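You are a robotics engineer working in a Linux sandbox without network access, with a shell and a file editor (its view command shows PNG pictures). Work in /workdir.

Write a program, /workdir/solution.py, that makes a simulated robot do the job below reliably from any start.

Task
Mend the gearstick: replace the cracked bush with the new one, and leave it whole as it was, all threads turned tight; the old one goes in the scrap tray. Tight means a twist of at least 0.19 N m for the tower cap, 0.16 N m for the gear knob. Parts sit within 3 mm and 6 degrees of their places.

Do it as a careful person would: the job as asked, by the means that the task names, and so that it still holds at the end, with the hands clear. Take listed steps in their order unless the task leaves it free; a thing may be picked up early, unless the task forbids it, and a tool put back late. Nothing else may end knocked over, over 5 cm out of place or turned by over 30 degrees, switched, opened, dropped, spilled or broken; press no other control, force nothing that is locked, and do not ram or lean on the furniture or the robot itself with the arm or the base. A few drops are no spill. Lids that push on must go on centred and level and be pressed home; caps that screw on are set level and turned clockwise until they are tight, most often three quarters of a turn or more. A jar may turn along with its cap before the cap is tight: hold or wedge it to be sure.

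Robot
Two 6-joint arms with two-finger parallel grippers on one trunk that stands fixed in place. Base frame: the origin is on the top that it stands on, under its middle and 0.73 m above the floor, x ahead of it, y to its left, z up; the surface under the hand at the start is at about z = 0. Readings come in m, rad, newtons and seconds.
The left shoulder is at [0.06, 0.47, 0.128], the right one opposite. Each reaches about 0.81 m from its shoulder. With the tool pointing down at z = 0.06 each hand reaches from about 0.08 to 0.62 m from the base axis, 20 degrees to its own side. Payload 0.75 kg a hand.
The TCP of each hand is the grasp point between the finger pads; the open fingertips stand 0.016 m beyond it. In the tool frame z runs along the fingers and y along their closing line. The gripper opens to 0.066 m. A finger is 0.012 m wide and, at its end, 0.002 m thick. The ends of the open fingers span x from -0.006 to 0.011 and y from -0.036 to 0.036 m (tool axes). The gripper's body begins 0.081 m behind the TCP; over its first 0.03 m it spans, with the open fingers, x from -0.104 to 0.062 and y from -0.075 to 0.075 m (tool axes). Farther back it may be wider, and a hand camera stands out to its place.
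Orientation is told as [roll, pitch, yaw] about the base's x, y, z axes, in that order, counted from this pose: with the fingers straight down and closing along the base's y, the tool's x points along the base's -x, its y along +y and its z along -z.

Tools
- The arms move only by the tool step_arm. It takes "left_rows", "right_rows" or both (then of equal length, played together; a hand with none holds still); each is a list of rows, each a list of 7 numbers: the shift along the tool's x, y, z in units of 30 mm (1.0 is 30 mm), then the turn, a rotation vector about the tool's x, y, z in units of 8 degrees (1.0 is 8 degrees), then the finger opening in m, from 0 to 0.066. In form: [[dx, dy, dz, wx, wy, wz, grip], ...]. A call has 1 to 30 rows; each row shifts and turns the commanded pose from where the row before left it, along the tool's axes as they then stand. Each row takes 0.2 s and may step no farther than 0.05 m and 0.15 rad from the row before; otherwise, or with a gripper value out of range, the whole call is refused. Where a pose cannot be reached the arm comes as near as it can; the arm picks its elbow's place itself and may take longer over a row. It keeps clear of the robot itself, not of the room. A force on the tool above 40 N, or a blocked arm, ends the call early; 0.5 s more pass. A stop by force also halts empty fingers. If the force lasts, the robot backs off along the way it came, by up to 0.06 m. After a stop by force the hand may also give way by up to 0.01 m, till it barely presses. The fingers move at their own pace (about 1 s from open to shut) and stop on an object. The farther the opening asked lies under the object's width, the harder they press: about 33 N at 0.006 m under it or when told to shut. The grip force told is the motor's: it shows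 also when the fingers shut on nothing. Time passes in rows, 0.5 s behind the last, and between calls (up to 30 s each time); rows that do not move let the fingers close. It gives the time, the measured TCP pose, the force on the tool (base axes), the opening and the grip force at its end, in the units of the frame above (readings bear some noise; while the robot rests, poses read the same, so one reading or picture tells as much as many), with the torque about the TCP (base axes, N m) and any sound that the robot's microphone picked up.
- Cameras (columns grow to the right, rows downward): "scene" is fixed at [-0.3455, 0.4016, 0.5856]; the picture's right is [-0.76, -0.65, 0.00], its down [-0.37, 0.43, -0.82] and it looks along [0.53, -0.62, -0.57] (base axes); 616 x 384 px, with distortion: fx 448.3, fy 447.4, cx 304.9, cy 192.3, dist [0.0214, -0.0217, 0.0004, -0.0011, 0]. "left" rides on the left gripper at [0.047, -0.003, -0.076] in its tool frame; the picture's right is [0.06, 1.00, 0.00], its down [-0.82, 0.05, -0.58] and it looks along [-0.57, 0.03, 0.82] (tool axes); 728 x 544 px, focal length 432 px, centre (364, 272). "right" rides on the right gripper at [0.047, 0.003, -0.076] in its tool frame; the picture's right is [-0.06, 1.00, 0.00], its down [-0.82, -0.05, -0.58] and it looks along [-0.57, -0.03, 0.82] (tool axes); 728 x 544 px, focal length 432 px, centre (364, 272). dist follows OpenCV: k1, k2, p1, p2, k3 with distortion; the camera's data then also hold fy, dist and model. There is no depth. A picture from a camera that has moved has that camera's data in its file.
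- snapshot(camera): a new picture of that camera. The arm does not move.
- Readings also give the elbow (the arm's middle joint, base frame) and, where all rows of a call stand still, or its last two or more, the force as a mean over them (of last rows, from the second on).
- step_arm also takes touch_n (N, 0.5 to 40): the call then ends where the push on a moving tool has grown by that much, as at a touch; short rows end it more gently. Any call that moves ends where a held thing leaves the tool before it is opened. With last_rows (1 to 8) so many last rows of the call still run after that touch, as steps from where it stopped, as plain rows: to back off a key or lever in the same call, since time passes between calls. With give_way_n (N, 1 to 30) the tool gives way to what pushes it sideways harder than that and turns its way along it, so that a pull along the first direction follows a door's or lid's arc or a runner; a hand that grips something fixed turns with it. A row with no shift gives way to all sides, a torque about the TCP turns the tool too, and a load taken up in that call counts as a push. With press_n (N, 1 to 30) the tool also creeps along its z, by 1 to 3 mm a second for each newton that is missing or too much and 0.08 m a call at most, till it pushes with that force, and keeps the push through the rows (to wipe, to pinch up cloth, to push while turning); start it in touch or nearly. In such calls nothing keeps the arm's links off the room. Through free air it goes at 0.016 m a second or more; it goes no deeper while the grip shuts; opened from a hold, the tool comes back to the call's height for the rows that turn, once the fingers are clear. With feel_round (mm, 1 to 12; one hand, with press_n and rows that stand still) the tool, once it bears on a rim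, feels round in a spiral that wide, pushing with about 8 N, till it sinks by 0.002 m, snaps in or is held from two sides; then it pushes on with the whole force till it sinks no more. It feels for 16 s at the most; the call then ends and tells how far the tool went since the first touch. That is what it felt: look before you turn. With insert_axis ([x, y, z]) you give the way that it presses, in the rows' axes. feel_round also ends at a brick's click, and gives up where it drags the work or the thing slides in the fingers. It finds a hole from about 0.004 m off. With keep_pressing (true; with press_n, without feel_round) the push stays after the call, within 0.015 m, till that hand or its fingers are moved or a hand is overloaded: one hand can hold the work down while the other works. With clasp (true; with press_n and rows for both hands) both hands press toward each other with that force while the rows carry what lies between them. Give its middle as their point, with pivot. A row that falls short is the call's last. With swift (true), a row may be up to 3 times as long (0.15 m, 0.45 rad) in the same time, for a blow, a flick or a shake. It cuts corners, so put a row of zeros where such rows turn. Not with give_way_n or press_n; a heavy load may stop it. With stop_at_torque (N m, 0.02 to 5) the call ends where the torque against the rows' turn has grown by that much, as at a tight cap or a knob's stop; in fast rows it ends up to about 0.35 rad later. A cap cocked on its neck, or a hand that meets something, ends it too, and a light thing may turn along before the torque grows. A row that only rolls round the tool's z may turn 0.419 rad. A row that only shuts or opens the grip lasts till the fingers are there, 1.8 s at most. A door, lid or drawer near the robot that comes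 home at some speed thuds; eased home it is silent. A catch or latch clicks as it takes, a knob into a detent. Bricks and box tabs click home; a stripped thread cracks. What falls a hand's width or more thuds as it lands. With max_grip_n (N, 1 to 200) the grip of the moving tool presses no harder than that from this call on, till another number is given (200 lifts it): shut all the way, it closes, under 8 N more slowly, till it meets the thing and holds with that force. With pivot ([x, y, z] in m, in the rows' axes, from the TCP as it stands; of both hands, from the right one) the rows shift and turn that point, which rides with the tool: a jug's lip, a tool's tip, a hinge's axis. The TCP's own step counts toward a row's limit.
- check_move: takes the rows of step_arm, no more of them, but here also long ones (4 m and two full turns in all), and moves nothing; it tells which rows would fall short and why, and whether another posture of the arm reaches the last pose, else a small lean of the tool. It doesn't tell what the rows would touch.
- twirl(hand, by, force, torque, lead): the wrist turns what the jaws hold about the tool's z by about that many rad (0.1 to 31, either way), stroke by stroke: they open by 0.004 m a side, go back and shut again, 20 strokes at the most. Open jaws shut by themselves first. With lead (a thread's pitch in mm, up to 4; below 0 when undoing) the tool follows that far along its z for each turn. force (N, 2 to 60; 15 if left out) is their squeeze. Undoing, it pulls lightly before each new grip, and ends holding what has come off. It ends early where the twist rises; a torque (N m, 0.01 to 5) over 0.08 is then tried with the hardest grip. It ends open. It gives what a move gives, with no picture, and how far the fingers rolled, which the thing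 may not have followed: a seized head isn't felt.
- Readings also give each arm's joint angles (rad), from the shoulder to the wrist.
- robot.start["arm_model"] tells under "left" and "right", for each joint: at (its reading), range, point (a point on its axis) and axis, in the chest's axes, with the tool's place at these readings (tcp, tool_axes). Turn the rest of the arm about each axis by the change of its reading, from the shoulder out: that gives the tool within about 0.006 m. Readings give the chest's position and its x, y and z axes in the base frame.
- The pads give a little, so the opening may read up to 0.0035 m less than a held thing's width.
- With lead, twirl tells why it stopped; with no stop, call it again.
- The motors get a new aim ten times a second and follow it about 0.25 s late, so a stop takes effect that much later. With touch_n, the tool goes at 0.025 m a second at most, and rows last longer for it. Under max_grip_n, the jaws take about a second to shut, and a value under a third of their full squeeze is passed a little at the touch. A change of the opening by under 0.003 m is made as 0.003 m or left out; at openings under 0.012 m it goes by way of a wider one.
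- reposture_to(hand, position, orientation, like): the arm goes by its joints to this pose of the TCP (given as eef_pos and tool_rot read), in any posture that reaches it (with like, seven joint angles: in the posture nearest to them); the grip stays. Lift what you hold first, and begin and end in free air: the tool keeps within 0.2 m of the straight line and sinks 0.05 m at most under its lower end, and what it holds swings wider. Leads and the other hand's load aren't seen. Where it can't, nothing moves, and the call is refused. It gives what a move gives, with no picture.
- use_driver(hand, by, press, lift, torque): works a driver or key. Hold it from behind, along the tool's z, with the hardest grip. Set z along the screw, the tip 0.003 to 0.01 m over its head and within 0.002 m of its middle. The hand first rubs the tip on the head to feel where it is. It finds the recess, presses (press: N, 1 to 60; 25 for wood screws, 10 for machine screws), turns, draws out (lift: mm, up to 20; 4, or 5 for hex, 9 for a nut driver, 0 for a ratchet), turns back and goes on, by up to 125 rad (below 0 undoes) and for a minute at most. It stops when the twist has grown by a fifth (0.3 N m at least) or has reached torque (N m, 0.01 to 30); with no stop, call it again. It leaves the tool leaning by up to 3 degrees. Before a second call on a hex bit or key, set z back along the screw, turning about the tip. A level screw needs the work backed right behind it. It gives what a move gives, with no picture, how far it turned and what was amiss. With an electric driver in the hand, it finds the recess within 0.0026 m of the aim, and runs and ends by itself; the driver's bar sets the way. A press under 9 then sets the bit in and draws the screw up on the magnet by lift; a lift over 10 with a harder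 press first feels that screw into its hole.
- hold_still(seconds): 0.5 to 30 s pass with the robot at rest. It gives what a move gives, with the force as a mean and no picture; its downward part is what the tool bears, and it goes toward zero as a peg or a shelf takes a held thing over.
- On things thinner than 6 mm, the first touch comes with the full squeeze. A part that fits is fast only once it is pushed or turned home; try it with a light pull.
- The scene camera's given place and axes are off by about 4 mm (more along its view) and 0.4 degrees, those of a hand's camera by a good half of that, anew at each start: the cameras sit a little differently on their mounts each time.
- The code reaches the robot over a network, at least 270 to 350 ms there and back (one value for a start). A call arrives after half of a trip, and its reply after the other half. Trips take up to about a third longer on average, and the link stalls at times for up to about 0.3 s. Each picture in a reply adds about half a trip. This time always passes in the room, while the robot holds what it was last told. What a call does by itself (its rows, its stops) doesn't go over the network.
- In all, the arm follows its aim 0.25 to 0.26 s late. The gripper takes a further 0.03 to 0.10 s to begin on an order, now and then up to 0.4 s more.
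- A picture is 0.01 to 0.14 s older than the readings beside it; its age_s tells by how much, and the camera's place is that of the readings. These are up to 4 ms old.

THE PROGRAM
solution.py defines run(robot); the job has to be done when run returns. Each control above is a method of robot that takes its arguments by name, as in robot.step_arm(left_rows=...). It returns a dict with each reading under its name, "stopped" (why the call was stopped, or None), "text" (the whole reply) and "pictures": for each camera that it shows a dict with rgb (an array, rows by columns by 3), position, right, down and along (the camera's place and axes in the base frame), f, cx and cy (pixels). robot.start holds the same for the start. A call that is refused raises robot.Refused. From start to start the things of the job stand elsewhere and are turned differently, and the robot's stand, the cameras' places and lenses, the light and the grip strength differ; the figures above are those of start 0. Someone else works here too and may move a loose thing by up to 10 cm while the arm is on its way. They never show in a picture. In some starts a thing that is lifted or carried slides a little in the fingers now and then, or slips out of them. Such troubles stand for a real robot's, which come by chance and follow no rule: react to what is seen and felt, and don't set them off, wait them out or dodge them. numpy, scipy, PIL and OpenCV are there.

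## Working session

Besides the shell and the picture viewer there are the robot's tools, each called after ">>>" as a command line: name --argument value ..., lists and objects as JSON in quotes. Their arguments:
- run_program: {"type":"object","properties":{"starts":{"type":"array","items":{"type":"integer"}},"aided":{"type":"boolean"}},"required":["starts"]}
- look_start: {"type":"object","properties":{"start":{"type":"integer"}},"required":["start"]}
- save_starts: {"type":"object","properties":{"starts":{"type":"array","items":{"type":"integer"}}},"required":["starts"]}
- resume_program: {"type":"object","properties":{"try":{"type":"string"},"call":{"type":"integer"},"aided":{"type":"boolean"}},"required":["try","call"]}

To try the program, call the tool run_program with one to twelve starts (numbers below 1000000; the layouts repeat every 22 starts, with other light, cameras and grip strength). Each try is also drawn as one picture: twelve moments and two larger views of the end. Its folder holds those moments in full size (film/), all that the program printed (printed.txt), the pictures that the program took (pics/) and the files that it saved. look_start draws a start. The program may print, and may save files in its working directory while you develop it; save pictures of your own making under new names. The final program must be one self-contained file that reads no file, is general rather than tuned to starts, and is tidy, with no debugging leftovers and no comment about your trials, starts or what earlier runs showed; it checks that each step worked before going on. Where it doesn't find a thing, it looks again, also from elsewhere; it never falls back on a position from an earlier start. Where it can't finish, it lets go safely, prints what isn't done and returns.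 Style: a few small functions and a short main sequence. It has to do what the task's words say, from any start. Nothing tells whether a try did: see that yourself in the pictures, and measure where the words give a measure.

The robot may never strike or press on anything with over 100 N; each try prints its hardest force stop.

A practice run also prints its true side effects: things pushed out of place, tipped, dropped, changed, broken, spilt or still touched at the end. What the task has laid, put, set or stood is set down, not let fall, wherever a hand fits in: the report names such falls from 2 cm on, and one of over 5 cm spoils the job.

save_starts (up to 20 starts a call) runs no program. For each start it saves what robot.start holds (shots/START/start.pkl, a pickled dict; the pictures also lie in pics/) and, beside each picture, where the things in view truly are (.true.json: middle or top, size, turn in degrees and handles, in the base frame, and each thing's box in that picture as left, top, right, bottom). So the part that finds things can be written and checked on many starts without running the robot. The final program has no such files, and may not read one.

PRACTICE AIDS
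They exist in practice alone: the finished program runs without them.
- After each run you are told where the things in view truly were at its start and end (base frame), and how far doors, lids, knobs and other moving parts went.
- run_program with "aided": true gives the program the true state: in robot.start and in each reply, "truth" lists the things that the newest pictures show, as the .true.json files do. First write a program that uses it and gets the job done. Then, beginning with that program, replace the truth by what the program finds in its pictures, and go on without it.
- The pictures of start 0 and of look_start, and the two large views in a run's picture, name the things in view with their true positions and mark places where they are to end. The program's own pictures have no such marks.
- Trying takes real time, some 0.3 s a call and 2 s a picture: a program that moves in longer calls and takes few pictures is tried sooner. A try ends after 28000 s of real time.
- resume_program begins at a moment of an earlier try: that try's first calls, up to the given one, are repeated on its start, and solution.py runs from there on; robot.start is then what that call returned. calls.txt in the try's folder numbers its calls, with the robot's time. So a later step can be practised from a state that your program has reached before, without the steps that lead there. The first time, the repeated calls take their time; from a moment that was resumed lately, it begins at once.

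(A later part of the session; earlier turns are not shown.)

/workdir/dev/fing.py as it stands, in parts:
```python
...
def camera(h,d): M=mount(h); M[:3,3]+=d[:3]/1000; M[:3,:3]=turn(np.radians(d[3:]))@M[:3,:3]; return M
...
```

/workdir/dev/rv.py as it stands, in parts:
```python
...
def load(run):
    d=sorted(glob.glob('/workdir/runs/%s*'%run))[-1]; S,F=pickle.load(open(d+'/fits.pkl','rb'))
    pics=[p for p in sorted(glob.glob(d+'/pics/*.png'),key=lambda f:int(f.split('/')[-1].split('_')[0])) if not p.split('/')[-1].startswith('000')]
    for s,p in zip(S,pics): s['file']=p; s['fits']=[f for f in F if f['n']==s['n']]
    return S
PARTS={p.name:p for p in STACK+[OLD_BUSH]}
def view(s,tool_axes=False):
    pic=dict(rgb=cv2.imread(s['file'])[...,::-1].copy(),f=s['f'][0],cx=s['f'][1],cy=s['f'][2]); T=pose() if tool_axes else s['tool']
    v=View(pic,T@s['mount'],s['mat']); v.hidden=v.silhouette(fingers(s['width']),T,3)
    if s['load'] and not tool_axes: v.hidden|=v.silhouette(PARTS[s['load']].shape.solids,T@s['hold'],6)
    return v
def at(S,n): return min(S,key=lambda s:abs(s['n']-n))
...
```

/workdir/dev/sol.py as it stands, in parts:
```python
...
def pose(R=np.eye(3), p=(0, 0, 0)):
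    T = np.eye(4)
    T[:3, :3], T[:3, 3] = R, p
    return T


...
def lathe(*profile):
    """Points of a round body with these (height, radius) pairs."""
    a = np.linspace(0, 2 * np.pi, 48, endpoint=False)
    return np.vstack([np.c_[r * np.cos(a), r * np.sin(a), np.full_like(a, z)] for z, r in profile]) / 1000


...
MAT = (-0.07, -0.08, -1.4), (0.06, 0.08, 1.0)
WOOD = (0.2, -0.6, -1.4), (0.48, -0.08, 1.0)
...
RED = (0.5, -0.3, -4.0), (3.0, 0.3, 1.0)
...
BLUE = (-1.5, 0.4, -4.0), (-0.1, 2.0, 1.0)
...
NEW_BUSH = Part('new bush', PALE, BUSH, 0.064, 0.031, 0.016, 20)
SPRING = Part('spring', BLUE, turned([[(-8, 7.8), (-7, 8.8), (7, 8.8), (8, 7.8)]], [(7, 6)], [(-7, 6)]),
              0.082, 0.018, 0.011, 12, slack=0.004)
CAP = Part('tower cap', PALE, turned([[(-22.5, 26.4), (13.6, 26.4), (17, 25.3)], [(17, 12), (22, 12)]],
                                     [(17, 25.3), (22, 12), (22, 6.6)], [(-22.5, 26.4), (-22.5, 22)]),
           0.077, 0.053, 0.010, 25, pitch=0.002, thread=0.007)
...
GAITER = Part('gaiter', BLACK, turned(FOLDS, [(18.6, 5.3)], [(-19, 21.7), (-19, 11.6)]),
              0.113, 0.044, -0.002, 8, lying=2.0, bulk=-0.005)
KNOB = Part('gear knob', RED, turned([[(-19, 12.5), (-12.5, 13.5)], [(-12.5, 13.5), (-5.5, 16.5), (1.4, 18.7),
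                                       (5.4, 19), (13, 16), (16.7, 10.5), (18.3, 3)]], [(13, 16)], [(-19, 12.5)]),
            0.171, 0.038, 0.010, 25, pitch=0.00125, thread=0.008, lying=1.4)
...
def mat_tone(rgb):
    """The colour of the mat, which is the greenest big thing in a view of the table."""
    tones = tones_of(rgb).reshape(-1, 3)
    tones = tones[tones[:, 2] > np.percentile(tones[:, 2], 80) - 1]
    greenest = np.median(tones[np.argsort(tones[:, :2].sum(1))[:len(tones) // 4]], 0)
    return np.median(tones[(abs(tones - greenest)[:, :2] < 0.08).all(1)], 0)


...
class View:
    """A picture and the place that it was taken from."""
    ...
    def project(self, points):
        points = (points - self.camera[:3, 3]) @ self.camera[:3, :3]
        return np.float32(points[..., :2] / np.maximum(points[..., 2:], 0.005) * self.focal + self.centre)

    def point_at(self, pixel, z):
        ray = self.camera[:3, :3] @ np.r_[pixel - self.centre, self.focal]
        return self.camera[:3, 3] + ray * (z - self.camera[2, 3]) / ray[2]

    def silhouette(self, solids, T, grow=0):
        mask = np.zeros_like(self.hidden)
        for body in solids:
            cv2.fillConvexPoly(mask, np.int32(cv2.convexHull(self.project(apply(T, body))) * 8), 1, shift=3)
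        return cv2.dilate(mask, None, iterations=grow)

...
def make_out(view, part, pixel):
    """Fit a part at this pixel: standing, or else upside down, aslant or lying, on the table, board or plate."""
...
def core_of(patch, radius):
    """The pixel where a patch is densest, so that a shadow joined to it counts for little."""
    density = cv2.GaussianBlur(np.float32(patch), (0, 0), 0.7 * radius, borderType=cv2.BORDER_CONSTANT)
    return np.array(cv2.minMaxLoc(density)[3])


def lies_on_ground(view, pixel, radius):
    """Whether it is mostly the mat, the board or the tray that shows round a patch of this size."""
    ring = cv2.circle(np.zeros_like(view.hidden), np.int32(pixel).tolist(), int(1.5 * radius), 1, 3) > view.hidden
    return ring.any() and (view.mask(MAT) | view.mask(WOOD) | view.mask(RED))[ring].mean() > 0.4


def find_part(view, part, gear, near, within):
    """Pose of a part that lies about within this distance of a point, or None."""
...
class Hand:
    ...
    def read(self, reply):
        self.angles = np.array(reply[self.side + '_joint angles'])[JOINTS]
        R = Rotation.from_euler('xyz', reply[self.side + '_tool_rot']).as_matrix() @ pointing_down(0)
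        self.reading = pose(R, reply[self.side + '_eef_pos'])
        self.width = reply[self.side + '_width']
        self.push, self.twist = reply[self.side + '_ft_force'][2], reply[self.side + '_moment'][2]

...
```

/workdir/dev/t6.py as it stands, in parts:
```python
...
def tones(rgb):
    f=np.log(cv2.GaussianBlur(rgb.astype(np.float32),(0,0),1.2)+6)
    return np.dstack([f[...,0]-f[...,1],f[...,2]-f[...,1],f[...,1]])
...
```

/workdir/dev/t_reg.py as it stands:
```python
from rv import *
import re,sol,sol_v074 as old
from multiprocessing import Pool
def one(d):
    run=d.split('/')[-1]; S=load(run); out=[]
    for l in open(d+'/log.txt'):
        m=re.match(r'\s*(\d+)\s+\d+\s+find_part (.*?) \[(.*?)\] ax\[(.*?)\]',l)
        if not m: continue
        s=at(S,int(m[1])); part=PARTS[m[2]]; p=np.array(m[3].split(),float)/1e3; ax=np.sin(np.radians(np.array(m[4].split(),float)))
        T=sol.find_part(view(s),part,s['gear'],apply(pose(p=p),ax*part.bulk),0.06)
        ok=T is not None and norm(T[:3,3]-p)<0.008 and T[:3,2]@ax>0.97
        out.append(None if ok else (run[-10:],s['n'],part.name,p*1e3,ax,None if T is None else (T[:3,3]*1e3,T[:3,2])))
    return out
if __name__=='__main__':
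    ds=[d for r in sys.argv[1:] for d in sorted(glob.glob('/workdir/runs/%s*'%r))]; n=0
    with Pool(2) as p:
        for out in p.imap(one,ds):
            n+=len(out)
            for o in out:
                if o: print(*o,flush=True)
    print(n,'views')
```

View /workdir/pics/m.png

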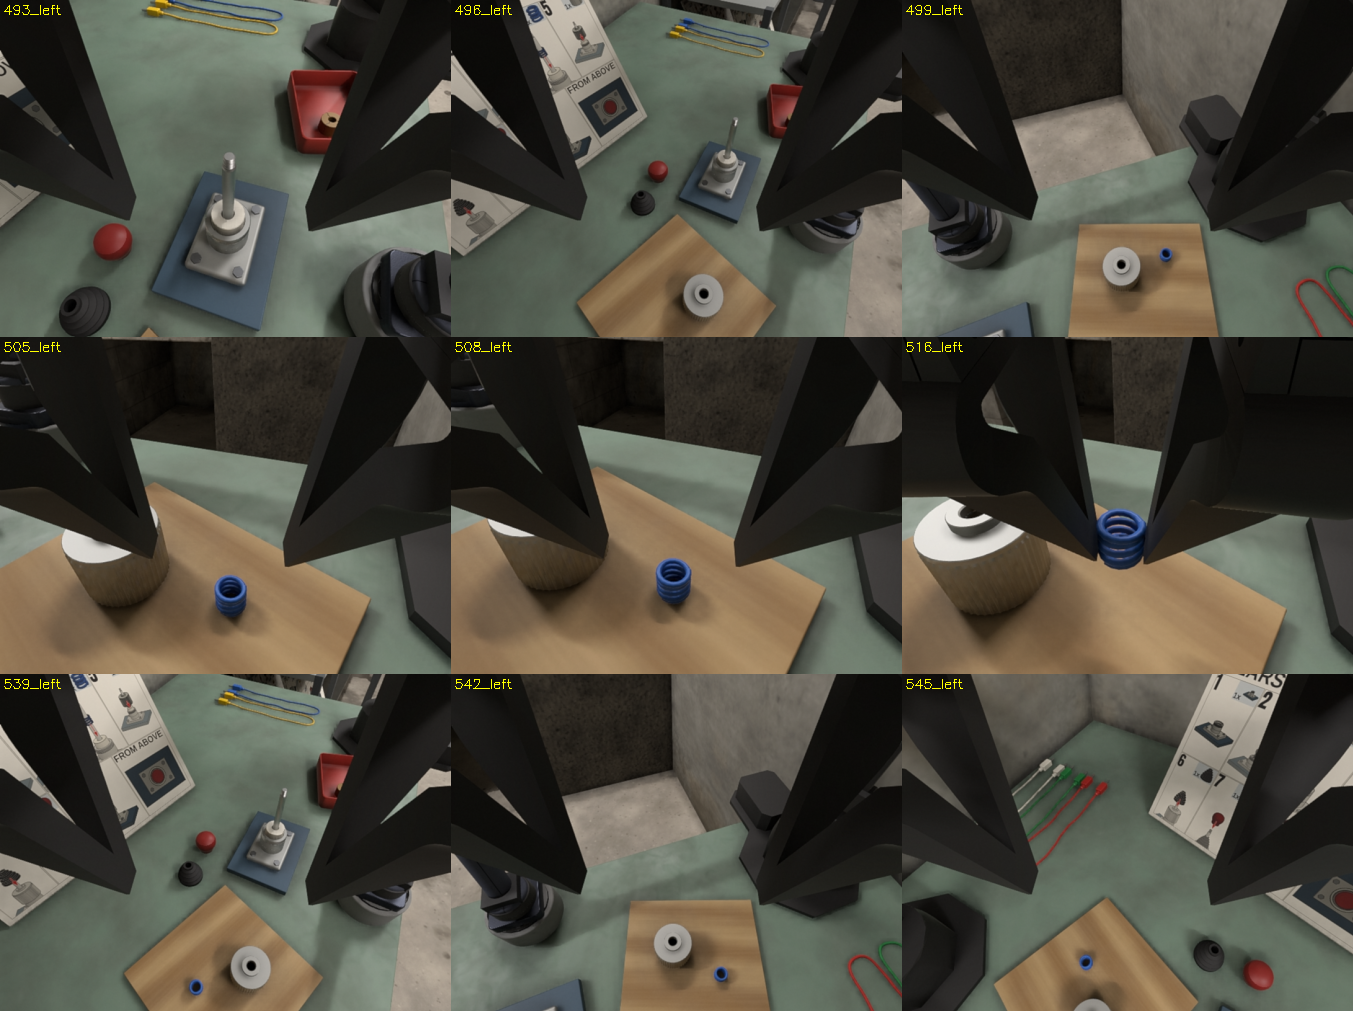

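```bash
cd /workdir; cat runs/080_start4011/pics/542_left.json; cat dev/rv.py; cat > dev/t_sp.py <<'E'
import sys,json,cv2,numpy as np,glob
sys.path.insert(0,'/workdir/dev')
from sol import *
d='/workdir/runs/080_start4011/pics/'
def pic(n):
    f=glob.glob(d+'%03d_*.png'%n)[0]; j=json.load(open(f[:-4]+'.json')); j['rgb']=cv2.imread(f)[...,::-1].copy(); return j
mat=mat_tone(pic(25)['rgb']); print('mat',mat)
for n in (499,539,542,545,551,582,585):
    p=pic(n); R=Rotation.from_matrix(np.transpose([p[k] for k in('right','down','along')])).as_matrix()
    v=View(p,pose(R,p['position']),mat)
    mask=cv2.morphologyEx(v.mask(BLUE),cv2.MORPH_OPEN,np.ones((3,3)))
    c,l,st,ce=cv2.connectedComponentsWithStats(mask)
    for k in range(1,c):
        mid=v.point_at(ce[k],0.013); dist=norm(mid-v.camera[:3,3]); r=0.009*v.focal/dist
        if norm(mid[:2]-(0.187,0.249))<0.08:
            ring=cv2.circle(np.zeros_like(v.hidden),np.int32(ce[k]).tolist(),int(1.5*r),1,3)>0
            T,m=make_out(v,SPRING,core_of(l==k,r))
            print(n,mid.round(3),'area',round(st[k,4]/np.pi/r**2,2),'ground',lies_on_ground(v,ce[k],r),v.mask(WOOD)[ring].mean().round(2),np.percentile(v.tones[ring],(10,50,90),axis=0).round(2).tolist(),None if T is None else (T[:3,3].round(3),T[2,2].round(2)),round(m,2))
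E
python dev/t_sp.py
```

```text
{"position": [0.2295, 0.171, 0.428], "right": [-0.2912, -0.9556, -0.0466], "down": [-0.7981, 0.2159, 0.5625], "along": [-0.5274, 0.201, -0.8255], "f": 432.3, "cx": 364.0, "cy": 272.0, "age_s": 0.022}import sys,pickle,glob,json; sys.path.insert(0,'/workdir/dev')
from sol import *
np.set_printoptions(precision=2,suppress=True,linewidth=200)
def load(run):
    d=sorted(glob.glob('/workdir/runs/%s*'%run))[-1]; S,F=pickle.load(open(d+'/fits.pkl','rb'))
    pics=[p for p in sorted(glob.glob(d+'/pics/*.png'),key=lambda f:int(f.split('/')[-1].split('_')[0])) if not p.split('/')[-1].startswith('000')]
    for s,p in zip(S,pics): s['file']=p; s['fits']=[f for f in F if f['n']==s['n']]
    return S
PARTS={p.name:p for p in STACK+[OLD_BUSH]}
def view(s,tool_axes=False):
    pic=dict(rgb=cv2.imread(s['file'])[...,::-1].copy(),f=s['f'][0],cx=s['f'][1],cy=s['f'][2]); T=pose() if tool_axes else s['tool']
    v=View(pic,T@s['mount'],s['mat']); v.hidden=v.silhouette(fingers(s['width']),T,3)
    if s['load'] and not tool_axes: v.hidden|=v.silhouette(PARTS[s['load']].shape.solids,T@s['hold'],6)
    return v
def at(S,n): return min(S,key=lambda s:abs(s['n']-n))
def true(s,name):
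    for t in s['truth'] or []:
        if name in t['name'] and 'centre' in t and 'leaflet' not in t['name']: return t
mat [-0.10250187 -0.12750435  4.704993  ]
499 [0.139 0.284 0.013] area 0.91 ground True 0.57 [[0.16, -0.18, -0.37], [0.29, -0.1, -0.09], [0.31, 0.23, 0.04]] (array([0.138, 0.286, 0.008]), np.float64(1.0)) 0.46
539 [0.205 0.272 0.013] area 0.94 ground False 0.3 [[-0.03, -0.15, -0.34], [0.23, 0.07, -0.13], [0.3, 0.47, 0.1]] (array([0.205, 0.272, 0.009]), np.float64(1.0)) 0.47
542 [0.197 0.267 0.013] area 0.98 ground False 0.34 [[0.04, -0.16, -0.42], [0.25, 0.01, -0.11], [0.3, 0.4, 0.06]] (array([0.196, 0.268, 0.009]), np.float64(1.0)) 0.54
545 [0.196 0.273 0.013] area 1.02 ground False 0.36 [[0.02, -0.16, -0.24], [0.26, 0.01, -0.07], [0.3, 0.42, 0.1]] (array([0.196, 0.273, 0.009]), np.float64(1.0)) 0.54
582 [0.196 0.267 0.013] area 1.0 ground False 0.37 [[-0.03, -0.17, -0.39], [0.25, 0.01, -0.15], [0.31, 0.47, 0.03]] (array([0.195, 0.267, 0.009]), np.float64(1.0)) 0.51
585 [0.196 0.273 0.013] area 1.02 ground False 0.35 [[-0.0, -0.16, -0.29], [0.26, 0.01, -0.1], [0.3, 0.43, 0.06]] (array([0.196, 0.273, 0.009]), np.float64(1.0)) 0.53
```

```bash
cd /workdir/dev; ls -d ../runs/*/fits.pkl | sed 's/.*runs.//; s/_.*//' | sort | uniq -c | tail -20; cat > t_ring.py <<'E'
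from rv import *
import sol
from multiprocessing import Pool
NAMES={'spring':SPRING,'new bush':NEW_BUSH,'gaiter':GAITER,'tower cap':CAP,'gear knob':KNOB}
def share(v,c,r):
    ring=cv2.circle(np.zeros_like(v.hidden),np.int32(c).tolist(),int(r),1,3)>v.hidden
    return (v.mask(MAT)|v.mask(WOOD)|v.mask(RED))[ring].mean() if ring.any() else 0
import re
def one(d):
    run=d.split('/')[-1]; S=load(run); out=[]
    for l in open(d+'/log.txt'):
        m=re.match(r'\s*(\d+)\s+\d+\s+find_part (.*?) \[(.*?)\] ax\[(.*?)\]',l)
        if not m: continue
        s=at(S,int(m[1])); part=PARTS[m[2]]; p=np.array(m[3].split(),float)/1e3
        v=view(s); dist=norm(p-v.camera[:3,3]); r=part.width/2*v.focal/dist; c=v.project(p)
        if dist>0.25: out.append((run,s['n'],part.name,r,[share(v,c,1.5*r+k) for k in (0,3,6,9)]))
    return out
if __name__=='__main__':
    ds=[d for r in sys.argv[1:] for d in sorted(glob.glob('/workdir/runs/%s*'%r))]
    with Pool(2) as p: A=[o for out in p.imap(one,ds) for o in out]
    for name in PARTS:
        a=np.array([o[4] for o in A if o[2]==name])
        if len(a): print(name,len(a),'min',a.min(0),'p5',np.percentile(a,5,axis=0),'med',np.median(a,0))
E
PYTHONPATH=.:$PYTHONPATH timeout 550 python t_ring.py 060 061 062 063 064 065 066 067 2>&1 | tail
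```

```text
      4 041
      3 042
     11 043
     12 044
     12 051
     12 052
     12 053
     12 060
     12 061
      1 063
      1 065
      1 066
     12 067
      1 071
      1 072
      1 073
      6 074
      1 076
      1 077
      1 078

The above exception was the direct cause of the following exception:

Traceback (most recent call last):
  File "/workdir/dev/t_ring.py", line 20, in <module>
    with Pool(2) as p: A=[o for out in p.imap(one,ds) for o in out]
                                       ~~~~~~^^^^^^^^
FileNotFoundError: [Errno 2] No such file or directory: '/workdir/runs/062_start2002/fits.pkl'
```

```bash
cd /workdir/dev; PYTHONPATH=.:$PYTHONPATH timeout 550 python t_ring.py 051 052 053 060 061 067 2>&1 | tail
```

```text
new bush 92 min [0.19 0.67 0.58 0.52] p5 [0.45 0.82 0.93 0.93] med [0.89 1.   1.   1.  ]
spring 77 min [0.28 0.86 1.   1.  ] p5 [0.42 0.92 1.   1.  ] med [0.52 0.97 1.   1.  ]
tower cap 80 min [0.66 0.75 0.82 0.85] p5 [0.92 0.9  0.88 0.87] med [1.   1.   1.   0.98]
gaiter 81 min [0.45 0.54 0.58 0.69] p5 [1.   0.98 0.94 0.91] med [1. 1. 1. 1.]
gear knob 76 min [0.85 1.   0.98 0.91] p5 [1. 1. 1. 1.] med [1. 1. 1. 1.]
cracked bush 1 min [0.82 1.   1.   1.  ] p5 [0.82 1.   1.   1.  ] med [0.82 1.   1.   1.  ]
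```

```bash
cd /workdir/dev; python - <<'E'
s=open('sol.py').read()
a="int(1.5 * radius), 1, 3) > view.hidden"
assert s.count(a)==1
s=s.replace(a,"int(1.5 * radius) + 6, 1, 3) > view.hidden")
open('sol.py','w').write(s)
E
awk 'length>120' sol.py; python t_sp.py | cut -c1-60; PYTHONPATH=.:$PYTHONPATH timeout 560 python t_reg.py 067 | tail
```

```text
mat [-0.10250187 -0.12750435  4.704993  ]
499 [0.139 0.284 0.013] area 0.91 ground True 0.57 [[0.16, -
539 [0.205 0.272 0.013] area 0.94 ground True 0.3 [[-0.03, -
542 [0.197 0.267 0.013] area 0.98 ground True 0.34 [[0.04, -
545 [0.196 0.273 0.013] area 1.02 ground True 0.36 [[0.02, -
582 [0.196 0.267 0.013] area 1.0 ground True 0.37 [[-0.03, -
585 [0.196 0.273 0.013] area 1.02 ground True 0.35 [[-0.0, -
_start2013 397 spring [244.4 259.4  17.1] [-0.03 -0.04  1.  ] (array([246.1 , 261.24,   8.71]), array([-0.01, -0.02,  1.  ]))
_start2014 496 spring [286.6 178.9  16.6] [-0.08 -0.02  1.  ] (array([289.74, 176.98,   8.38]), array([-0.01, -0.02,  1.  ]))
_start2020 406 spring [221.8 239.7   8.4] [ 0.   -0.02  1.  ] (array([220.5 , 238.51,  16.23]), array([-0.01, -0.03,  1.  ]))
198 views
```

```bash
cd /workdir/dev; cat > t_fp.py <<'E'
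from rv import *
import sol
from multiprocessing import Pool
def share(v,c,r):
    ring=cv2.circle(np.zeros_like(v.hidden),np.int32(c).tolist(),int(r),1,3)>v.hidden
    return (v.mask(MAT)|v.mask(WOOD)|v.mask(RED))[ring].mean() if ring.any() else 0
def only_new(v,c,r): return share(v,c,1.5*r)<=0.4 and share(v,c,1.5*r+6)>0.4
def one(d):
    run=d.split('/')[-1]; S=load(run); out=[]; n=0
    for s in S:
        if s.get('gear') is None or 'tool' not in s or s['tool'][2,3]<0.3 or 'file' not in s: continue
        n+=1
        for part in PARTS.values():
            sol.lies_on_ground=only_new
            v=view(s); g=s['gear']
            v.hidden|=v.silhouette([lathe((0,100),(30,100))],g)
            T=sol.find_part(v,part,g,X*0.15,0.75)
            if T is not None and norm(T[:2,3]-g[:2,3])>0.1: out.append((run[-9:],s['n'],s['side'],part.name,(T[:3,3]*1e3).round()))
    return n,out
if __name__=='__main__':
    ds=[d for r in sys.argv[1:] for d in sorted(glob.glob('/workdir/runs/%s*'%r))]; N=0
    with Pool(2) as p:
        for n,out in p.imap(one,ds):
            N+=n
            for o in out: print(*o,flush=True)
    print(N,'views')
E
PYTHONPATH=.:$PYTHONPATH timeout 570 python t_fp.py 067 074 2>&1 | tail -40
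```

```text
start3103 546 right spring [ 279. -390.   29.]
start3103 581 right spring [ 284. -393.   18.]
start3103 584 right spring [ 284. -397.   18.]
start3103 625 right new bush [426.  34.  28.]
start3103 625 right spring [ 286. -402.    9.]
start3103 651 left tower cap [339. 635.  67.]
start3103 663 right spring [ 286. -401.   11.]
start3103 670 right spring [ 286. -390.   44.]
start3103 701 right spring [ 284. -393.   18.]
start3103 704 right spring [ 284. -396.   18.]
start3103 711 right spring [ 285. -390.   28.]
start3103 742 right spring [ 283. -397.   18.]
start3103 749 right spring [ 285. -395.   19.]
start3103 780 right spring [ 285. -398.   12.]
start3103 783 right spring [ 286. -401.   10.]
start3103 818 right spring [ 283. -392.   19.]
start3103 821 right spring [ 286. -400.   11.]
start3103 862 right spring [ 286. -400.   11.]
start3103 897 right spring [ 284. -393.   19.]
start3103 900 right spring [ 283. -395.   20.]
start3103 941 right spring [ 283. -395.   21.]
start3103 976 right spring [ 284. -394.   19.]
start3103 979 right spring [ 286. -401.    9.]
start3103 1020 right spring [ 283. -397.   18.]
start3103 1027 right spring [ 285. -399.   12.]
start3103 1055 right spring [ 283. -394.   18.]
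start3103 1058 right spring [ 283. -396.   20.]
start3103 1065 right spring [ 283. -388.   44.]
start3103 1096 right spring [ 284. -394.   19.]
start3103 1099 right spring [ 285. -400.   11.]
start3103 1137 right spring [ 283. -396.   18.]
start3103 1178 right spring [ 280. -390.   29.]
start3103 2017 right spring [ 486. -465.   28.]
start3103 2453 right spring [ 502. -471.   12.]
start3104 302 right tower cap [ 480. -278.   54.]
start3104 488 left spring [295. 230.   9.]
start3104 825 left tower cap [375. 122.  69.]
start3104 936 left tower cap [381. 120.  61.]
start3104 962 left tower cap [398. 117.  46.]
979 views
```

```bash
cd /workdir/dev; PYTHONPATH=.:$PYTHONPATH timeout 570 python t_fp.py 067 074 > /tmp/fp.txt 2>&1; grep -v "3103.*spring \[ 2[78]" /tmp/fp.txt; cd ..; dev/V 074_start3104 302 825 936 962 -c 2 -N -s 0.8; cp pics/m.png pics/m2.png;  dev/V 074_start3103 581 625 651 2017 -c 2 -N -s 0.8
```

```text
start2013 340 left spring [247. 259.   9.]
start2013 391 left spring [245. 260.  18.]
start2014 312 right tower cap [ 407. -317.   45.]
start2014 345 right tower cap [ 398. -317.   54.]
start2016 359 left spring [292. 285.   9.]
start2016 419 left spring [291. 285.   9.]
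start2019 240 left tower cap [489. 269.  69.]
start2019 337 left spring [268. 270.   9.]
start2019 388 left spring [269. 270.   9.]
start2019 394 left tower cap [383. -34.  65.]
start2019 420 left spring [203. 307.  10.]
start2019 423 left tower cap [388. -37.  56.]
start2019 627 left tower cap [507. 272.  51.]
start2019 680 left tower cap [490. 271.  69.]
start2020 352 left spring [221. 236.   9.]
start2020 400 left spring [221. 236.   9.]
start2020 403 left spring [219. 239.   8.]
start2022 299 right tower cap [ 439. -224.   36.]
start2023 352 left spring [296. 292.   7.]
start2023 404 left spring [297. 293.   7.]
start3100 512 left spring [ 11. 125.  17.]
start3101 355 left spring [295. 289.   7.]
start3101 422 left spring [295. 289.   8.]
start3101 474 left spring [295. 289.   7.]
start3101 477 left tower cap [-45. -66.  64.]
start3101 574 left spring [425.  26.  10.]
start3101 588 right spring [422.  12.   9.]
start3101 595 right new bush [ 374. -592.   19.]
start3101 595 right spring [ 504. -510.   12.]
start3101 658 left spring [274. 302.   7.]
start3101 712 left new bush [442. -35.  38.]
start3101 766 left spring [283. 311.   7.]
start3102 361 left spring [ 57. 145.  10.]
start3102 391 left spring [ 58. 147.  17.]
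start3102 442 left spring [ 56. 145.  10.]
start3102 513 left spring [ 57. 145.   9.]
start3102 569 left spring [ 57. 145.  10.]
start3103 352 left spring [295. 282.   9.]
start3103 414 left spring [295. 282.   8.]
start3103 465 left spring [296. 282.   9.]
start3103 625 right new bush [426.  34.  28.]
start3103 651 left tower cap [339. 635.  67.]
start3103 2017 right spring [ 486. -465.   28.]
start3103 2453 right spring [ 502. -471.   12.]
start3104 302 right tower cap [ 480. -278.   54.]
start3104 488 left spring [295. 230.   9.]
start3104 825 left tower cap [375. 122.  69.]
start3104 936 left tower cap [381. 120.  61.]
start3104 962 left tower cap [398. 117.  46.]
979 views
```

View /workdir/pics/m2.png

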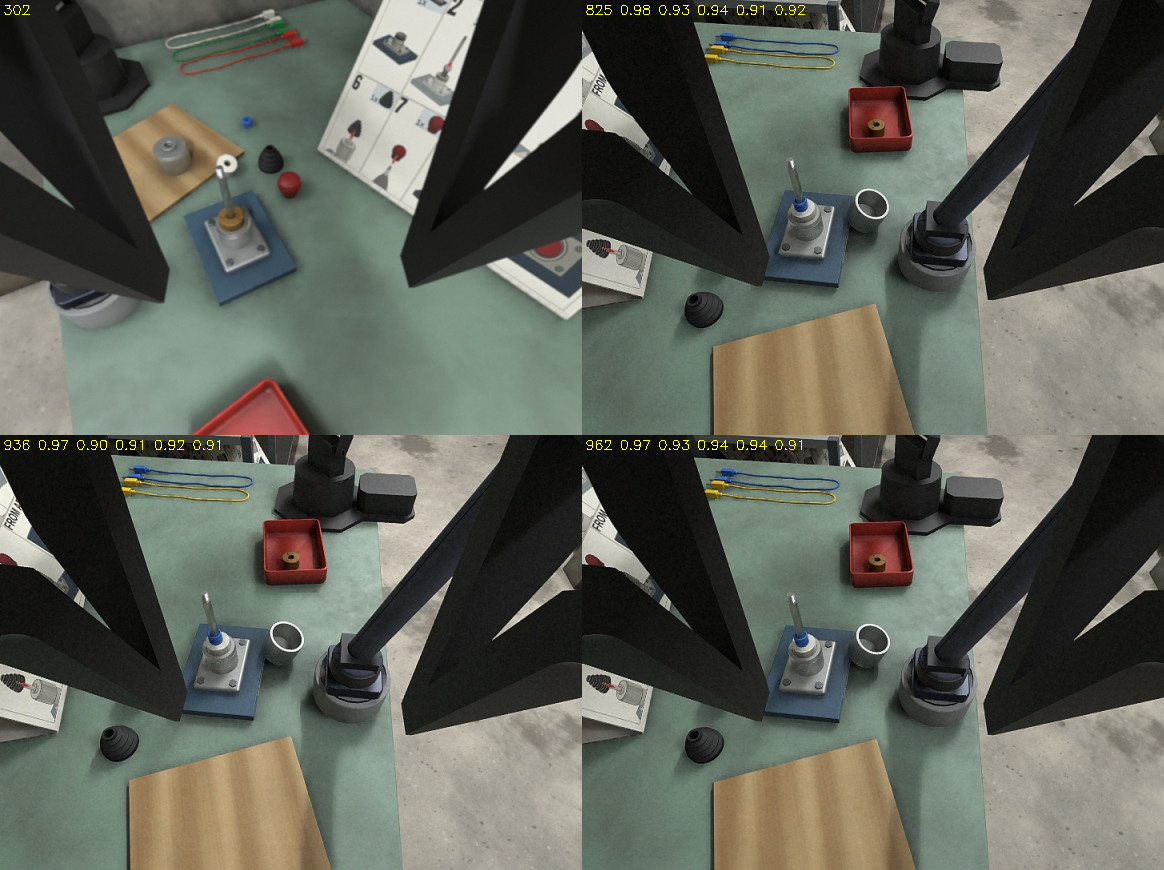

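View /workdir/pics/m.png

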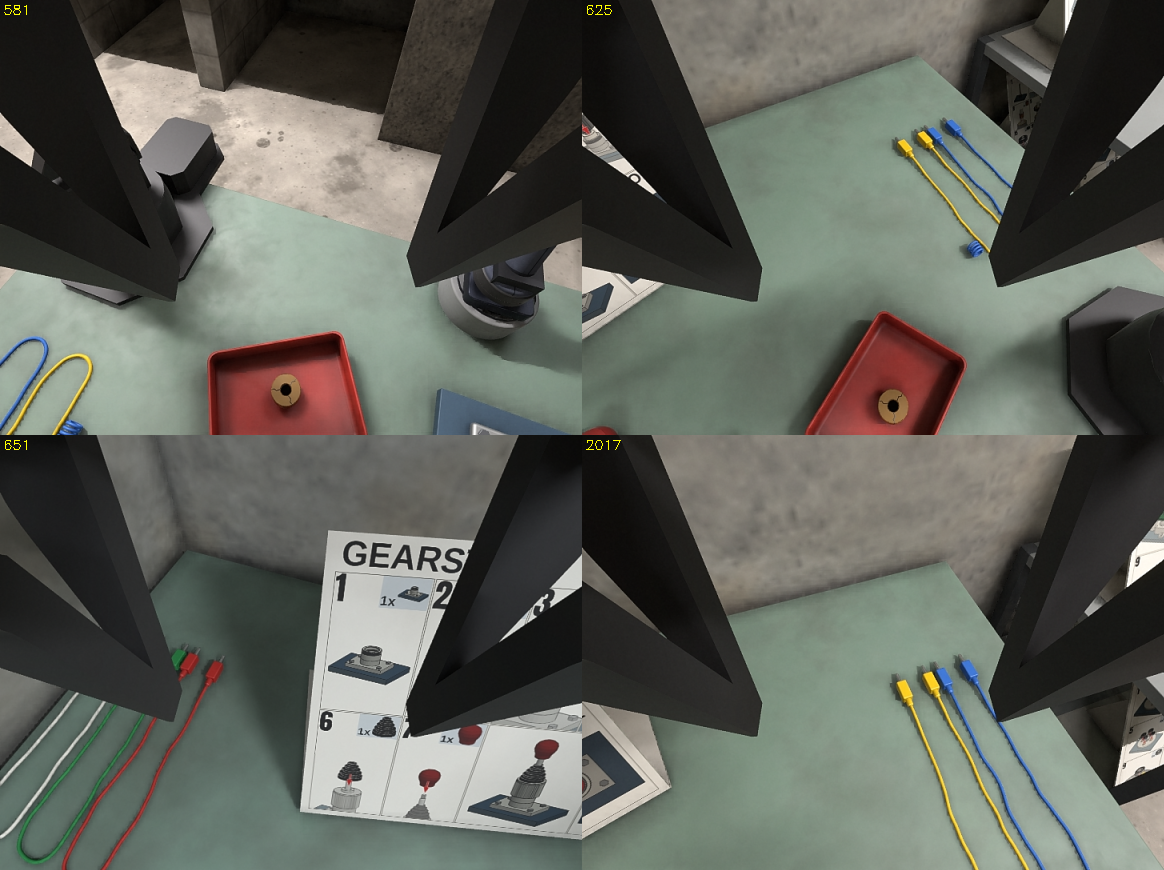

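```bash
cd /workdir/dev; python - <<'E'
s=open('sol.py').read()
a="""    ring = cv2.circle(np.zeros_like(view.hidden), np.int32(pixel).tolist(), int(1.5 * radius) + 6, 1, 3) > view.hidden
"""
b="""    beyond = int(max(1.5 * radius, radius + 8))     # clear of the blur round a small patch
    ring = cv2.circle(np.zeros_like(view.hidden), np.int32(pixel).tolist(), beyond, 1, 3) > view.hidden
"""
assert s.count(a)==1
open('sol.py','w').write(s.replace(a,b))
s=open('t_fp.py').read().replace("share(v,c,1.5*r+6)","share(v,c,max(1.5*r,r+8))"); open('t_fp.py','w').write(s)
s=open('t_ring.py').read().replace("[share(v,c,1.5*r+k) for k in (0,3,6,9)]","[share(v,c,1.5*r),share(v,c,max(1.5*r,r+8))]"); open('t_ring.py','w').write(s)
E
python t_sp.py | cut -c1-50;  PYTHONPATH=.:$PYTHONPATH python t_ring.py 051 052 053 060 061 067;  PYTHONPATH=.:$PYTHONPATH timeout 400 python t_fp.py 067 074 > /tmp/fp.txt 2>&1; grep -v "3103.*spring \[ 2[78]" /tmp/fp.txt | grep -v "left spring"
```

```text
mat [-0.10250187 -0.12750435  4.704993  ]
499 [0.139 0.284 0.013] area 0.91 ground True 0.57
539 [0.205 0.272 0.013] area 0.94 ground True 0.3 
542 [0.197 0.267 0.013] area 0.98 ground True 0.34
545 [0.196 0.273 0.013] area 1.02 ground True 0.36
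582 [0.196 0.267 0.013] area 1.0 ground True 0.37 
585 [0.196 0.273 0.013] area 1.02 ground True 0.35
new bush 92 min [0.19 0.34] p5 [0.45 0.57] med [0.89 0.9 ]
spring 77 min [0.28 0.94] p5 [0.42 0.96] med [0.52 1.  ]
tower cap 80 min [0.66 0.66] p5 [0.92 0.92] med [1. 1.]
gaiter 81 min [0.45 0.45] p5 [1. 1.] med [1. 1.]
gear knob 76 min [0.85 0.85] p5 [1. 1.] med [1. 1.]
cracked bush 1 min [0.82 0.91] p5 [0.82 0.91] med [0.82 0.91]
start3101 588 right spring [422.  12.   9.]
start3101 595 right new bush [ 374. -592.   19.]
start3101 595 right spring [ 504. -510.   12.]
start3101 712 left new bush [442. -35.  38.]
start3103 625 right new bush [426.  34.  28.]
start3103 2017 right spring [ 486. -465.   28.]
start3103 2453 right spring [ 502. -471.   12.]
979 views
```

```bash
cd /workdir/dev; sed -i 's/\[share(v,c,1.5\*r),share(v,c,max(1.5\*r,r+8))\]/[share(v,c,max(1.5*r,r+k)) for k in (0,8,10,12)]/' t_ring.py; PYTHONPATH=.:$PYTHONPATH python t_ring.py 051 052 053 060 061 067; sed -i 's/r+8/r+11/' t_fp.py;  PYTHONPATH=.:$PYTHONPATH timeout 400 python t_fp.py 067 074 > /tmp/fp.txt 2>&1; grep -v "3103.*spring \[ 2[78]" /tmp/fp.txt | grep -v "left spring"
```

```text
new bush 92 min [0.19 0.34 0.7  0.64] p5 [0.45 0.57 0.78 0.91] med [0.89 0.9  0.99 1.  ]
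spring 77 min [0.28 0.94 1.   1.  ] p5 [0.42 0.96 1.   1.  ] med [0.52 1.   1.   1.  ]
tower cap 80 min [0.66 0.66 0.66 0.66] p5 [0.92 0.92 0.92 0.92] med [1. 1. 1. 1.]
gaiter 81 min [0.45 0.45 0.45 0.53] p5 [1.   1.   1.   0.99] med [1. 1. 1. 1.]
gear knob 76 min [0.85 0.85 0.94 1.  ] p5 [1. 1. 1. 1.] med [1. 1. 1. 1.]
cracked bush 1 min [0.82 0.91 1.   1.  ] p5 [0.82 0.91 1.   1.  ] med [0.82 0.91 1.   1.  ]
start3101 588 right spring [422.  12.   9.]
start3101 595 right new bush [ 374. -592.   19.]
start3101 595 right spring [ 504. -510.   12.]
start3101 712 left new bush [442. -35.  38.]
start3103 625 right new bush [426.  34.  28.]
start3103 1919 left tower cap [349. 662.  36.]
start3103 2017 right spring [ 486. -465.   28.]
start3103 2453 right spring [ 502. -471.   12.]
979 views
```

```bash
cd /workdir; sed -i 's/radius + 8))     # clear/radius + 10))    # clear/' dev/sol.py; grep -n -A4 "^def lies_on_ground" dev/sol.py; cp dev/sol.py solution.py; cp dev/sol.py dev/sol_v081.py; python -m py_compile solution.py
```

```text
370:def lies_on_ground(view, pixel, radius):
371-    """Whether it is mostly the mat, the board or the tray that shows round a patch of this size."""
372-    beyond = int(max(1.5 * radius, radius + 10))    # clear of the blur round a small patch
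373-    ring = cv2.circle(np.zeros_like(view.hidden), np.int32(pixel).tolist(), beyond, 1, 3) > view.hidden
374-    return ring.any() and (view.mask(MAT) | view.mask(WOOD) | view.mask(RED))[ring].mean() > 0.4
```

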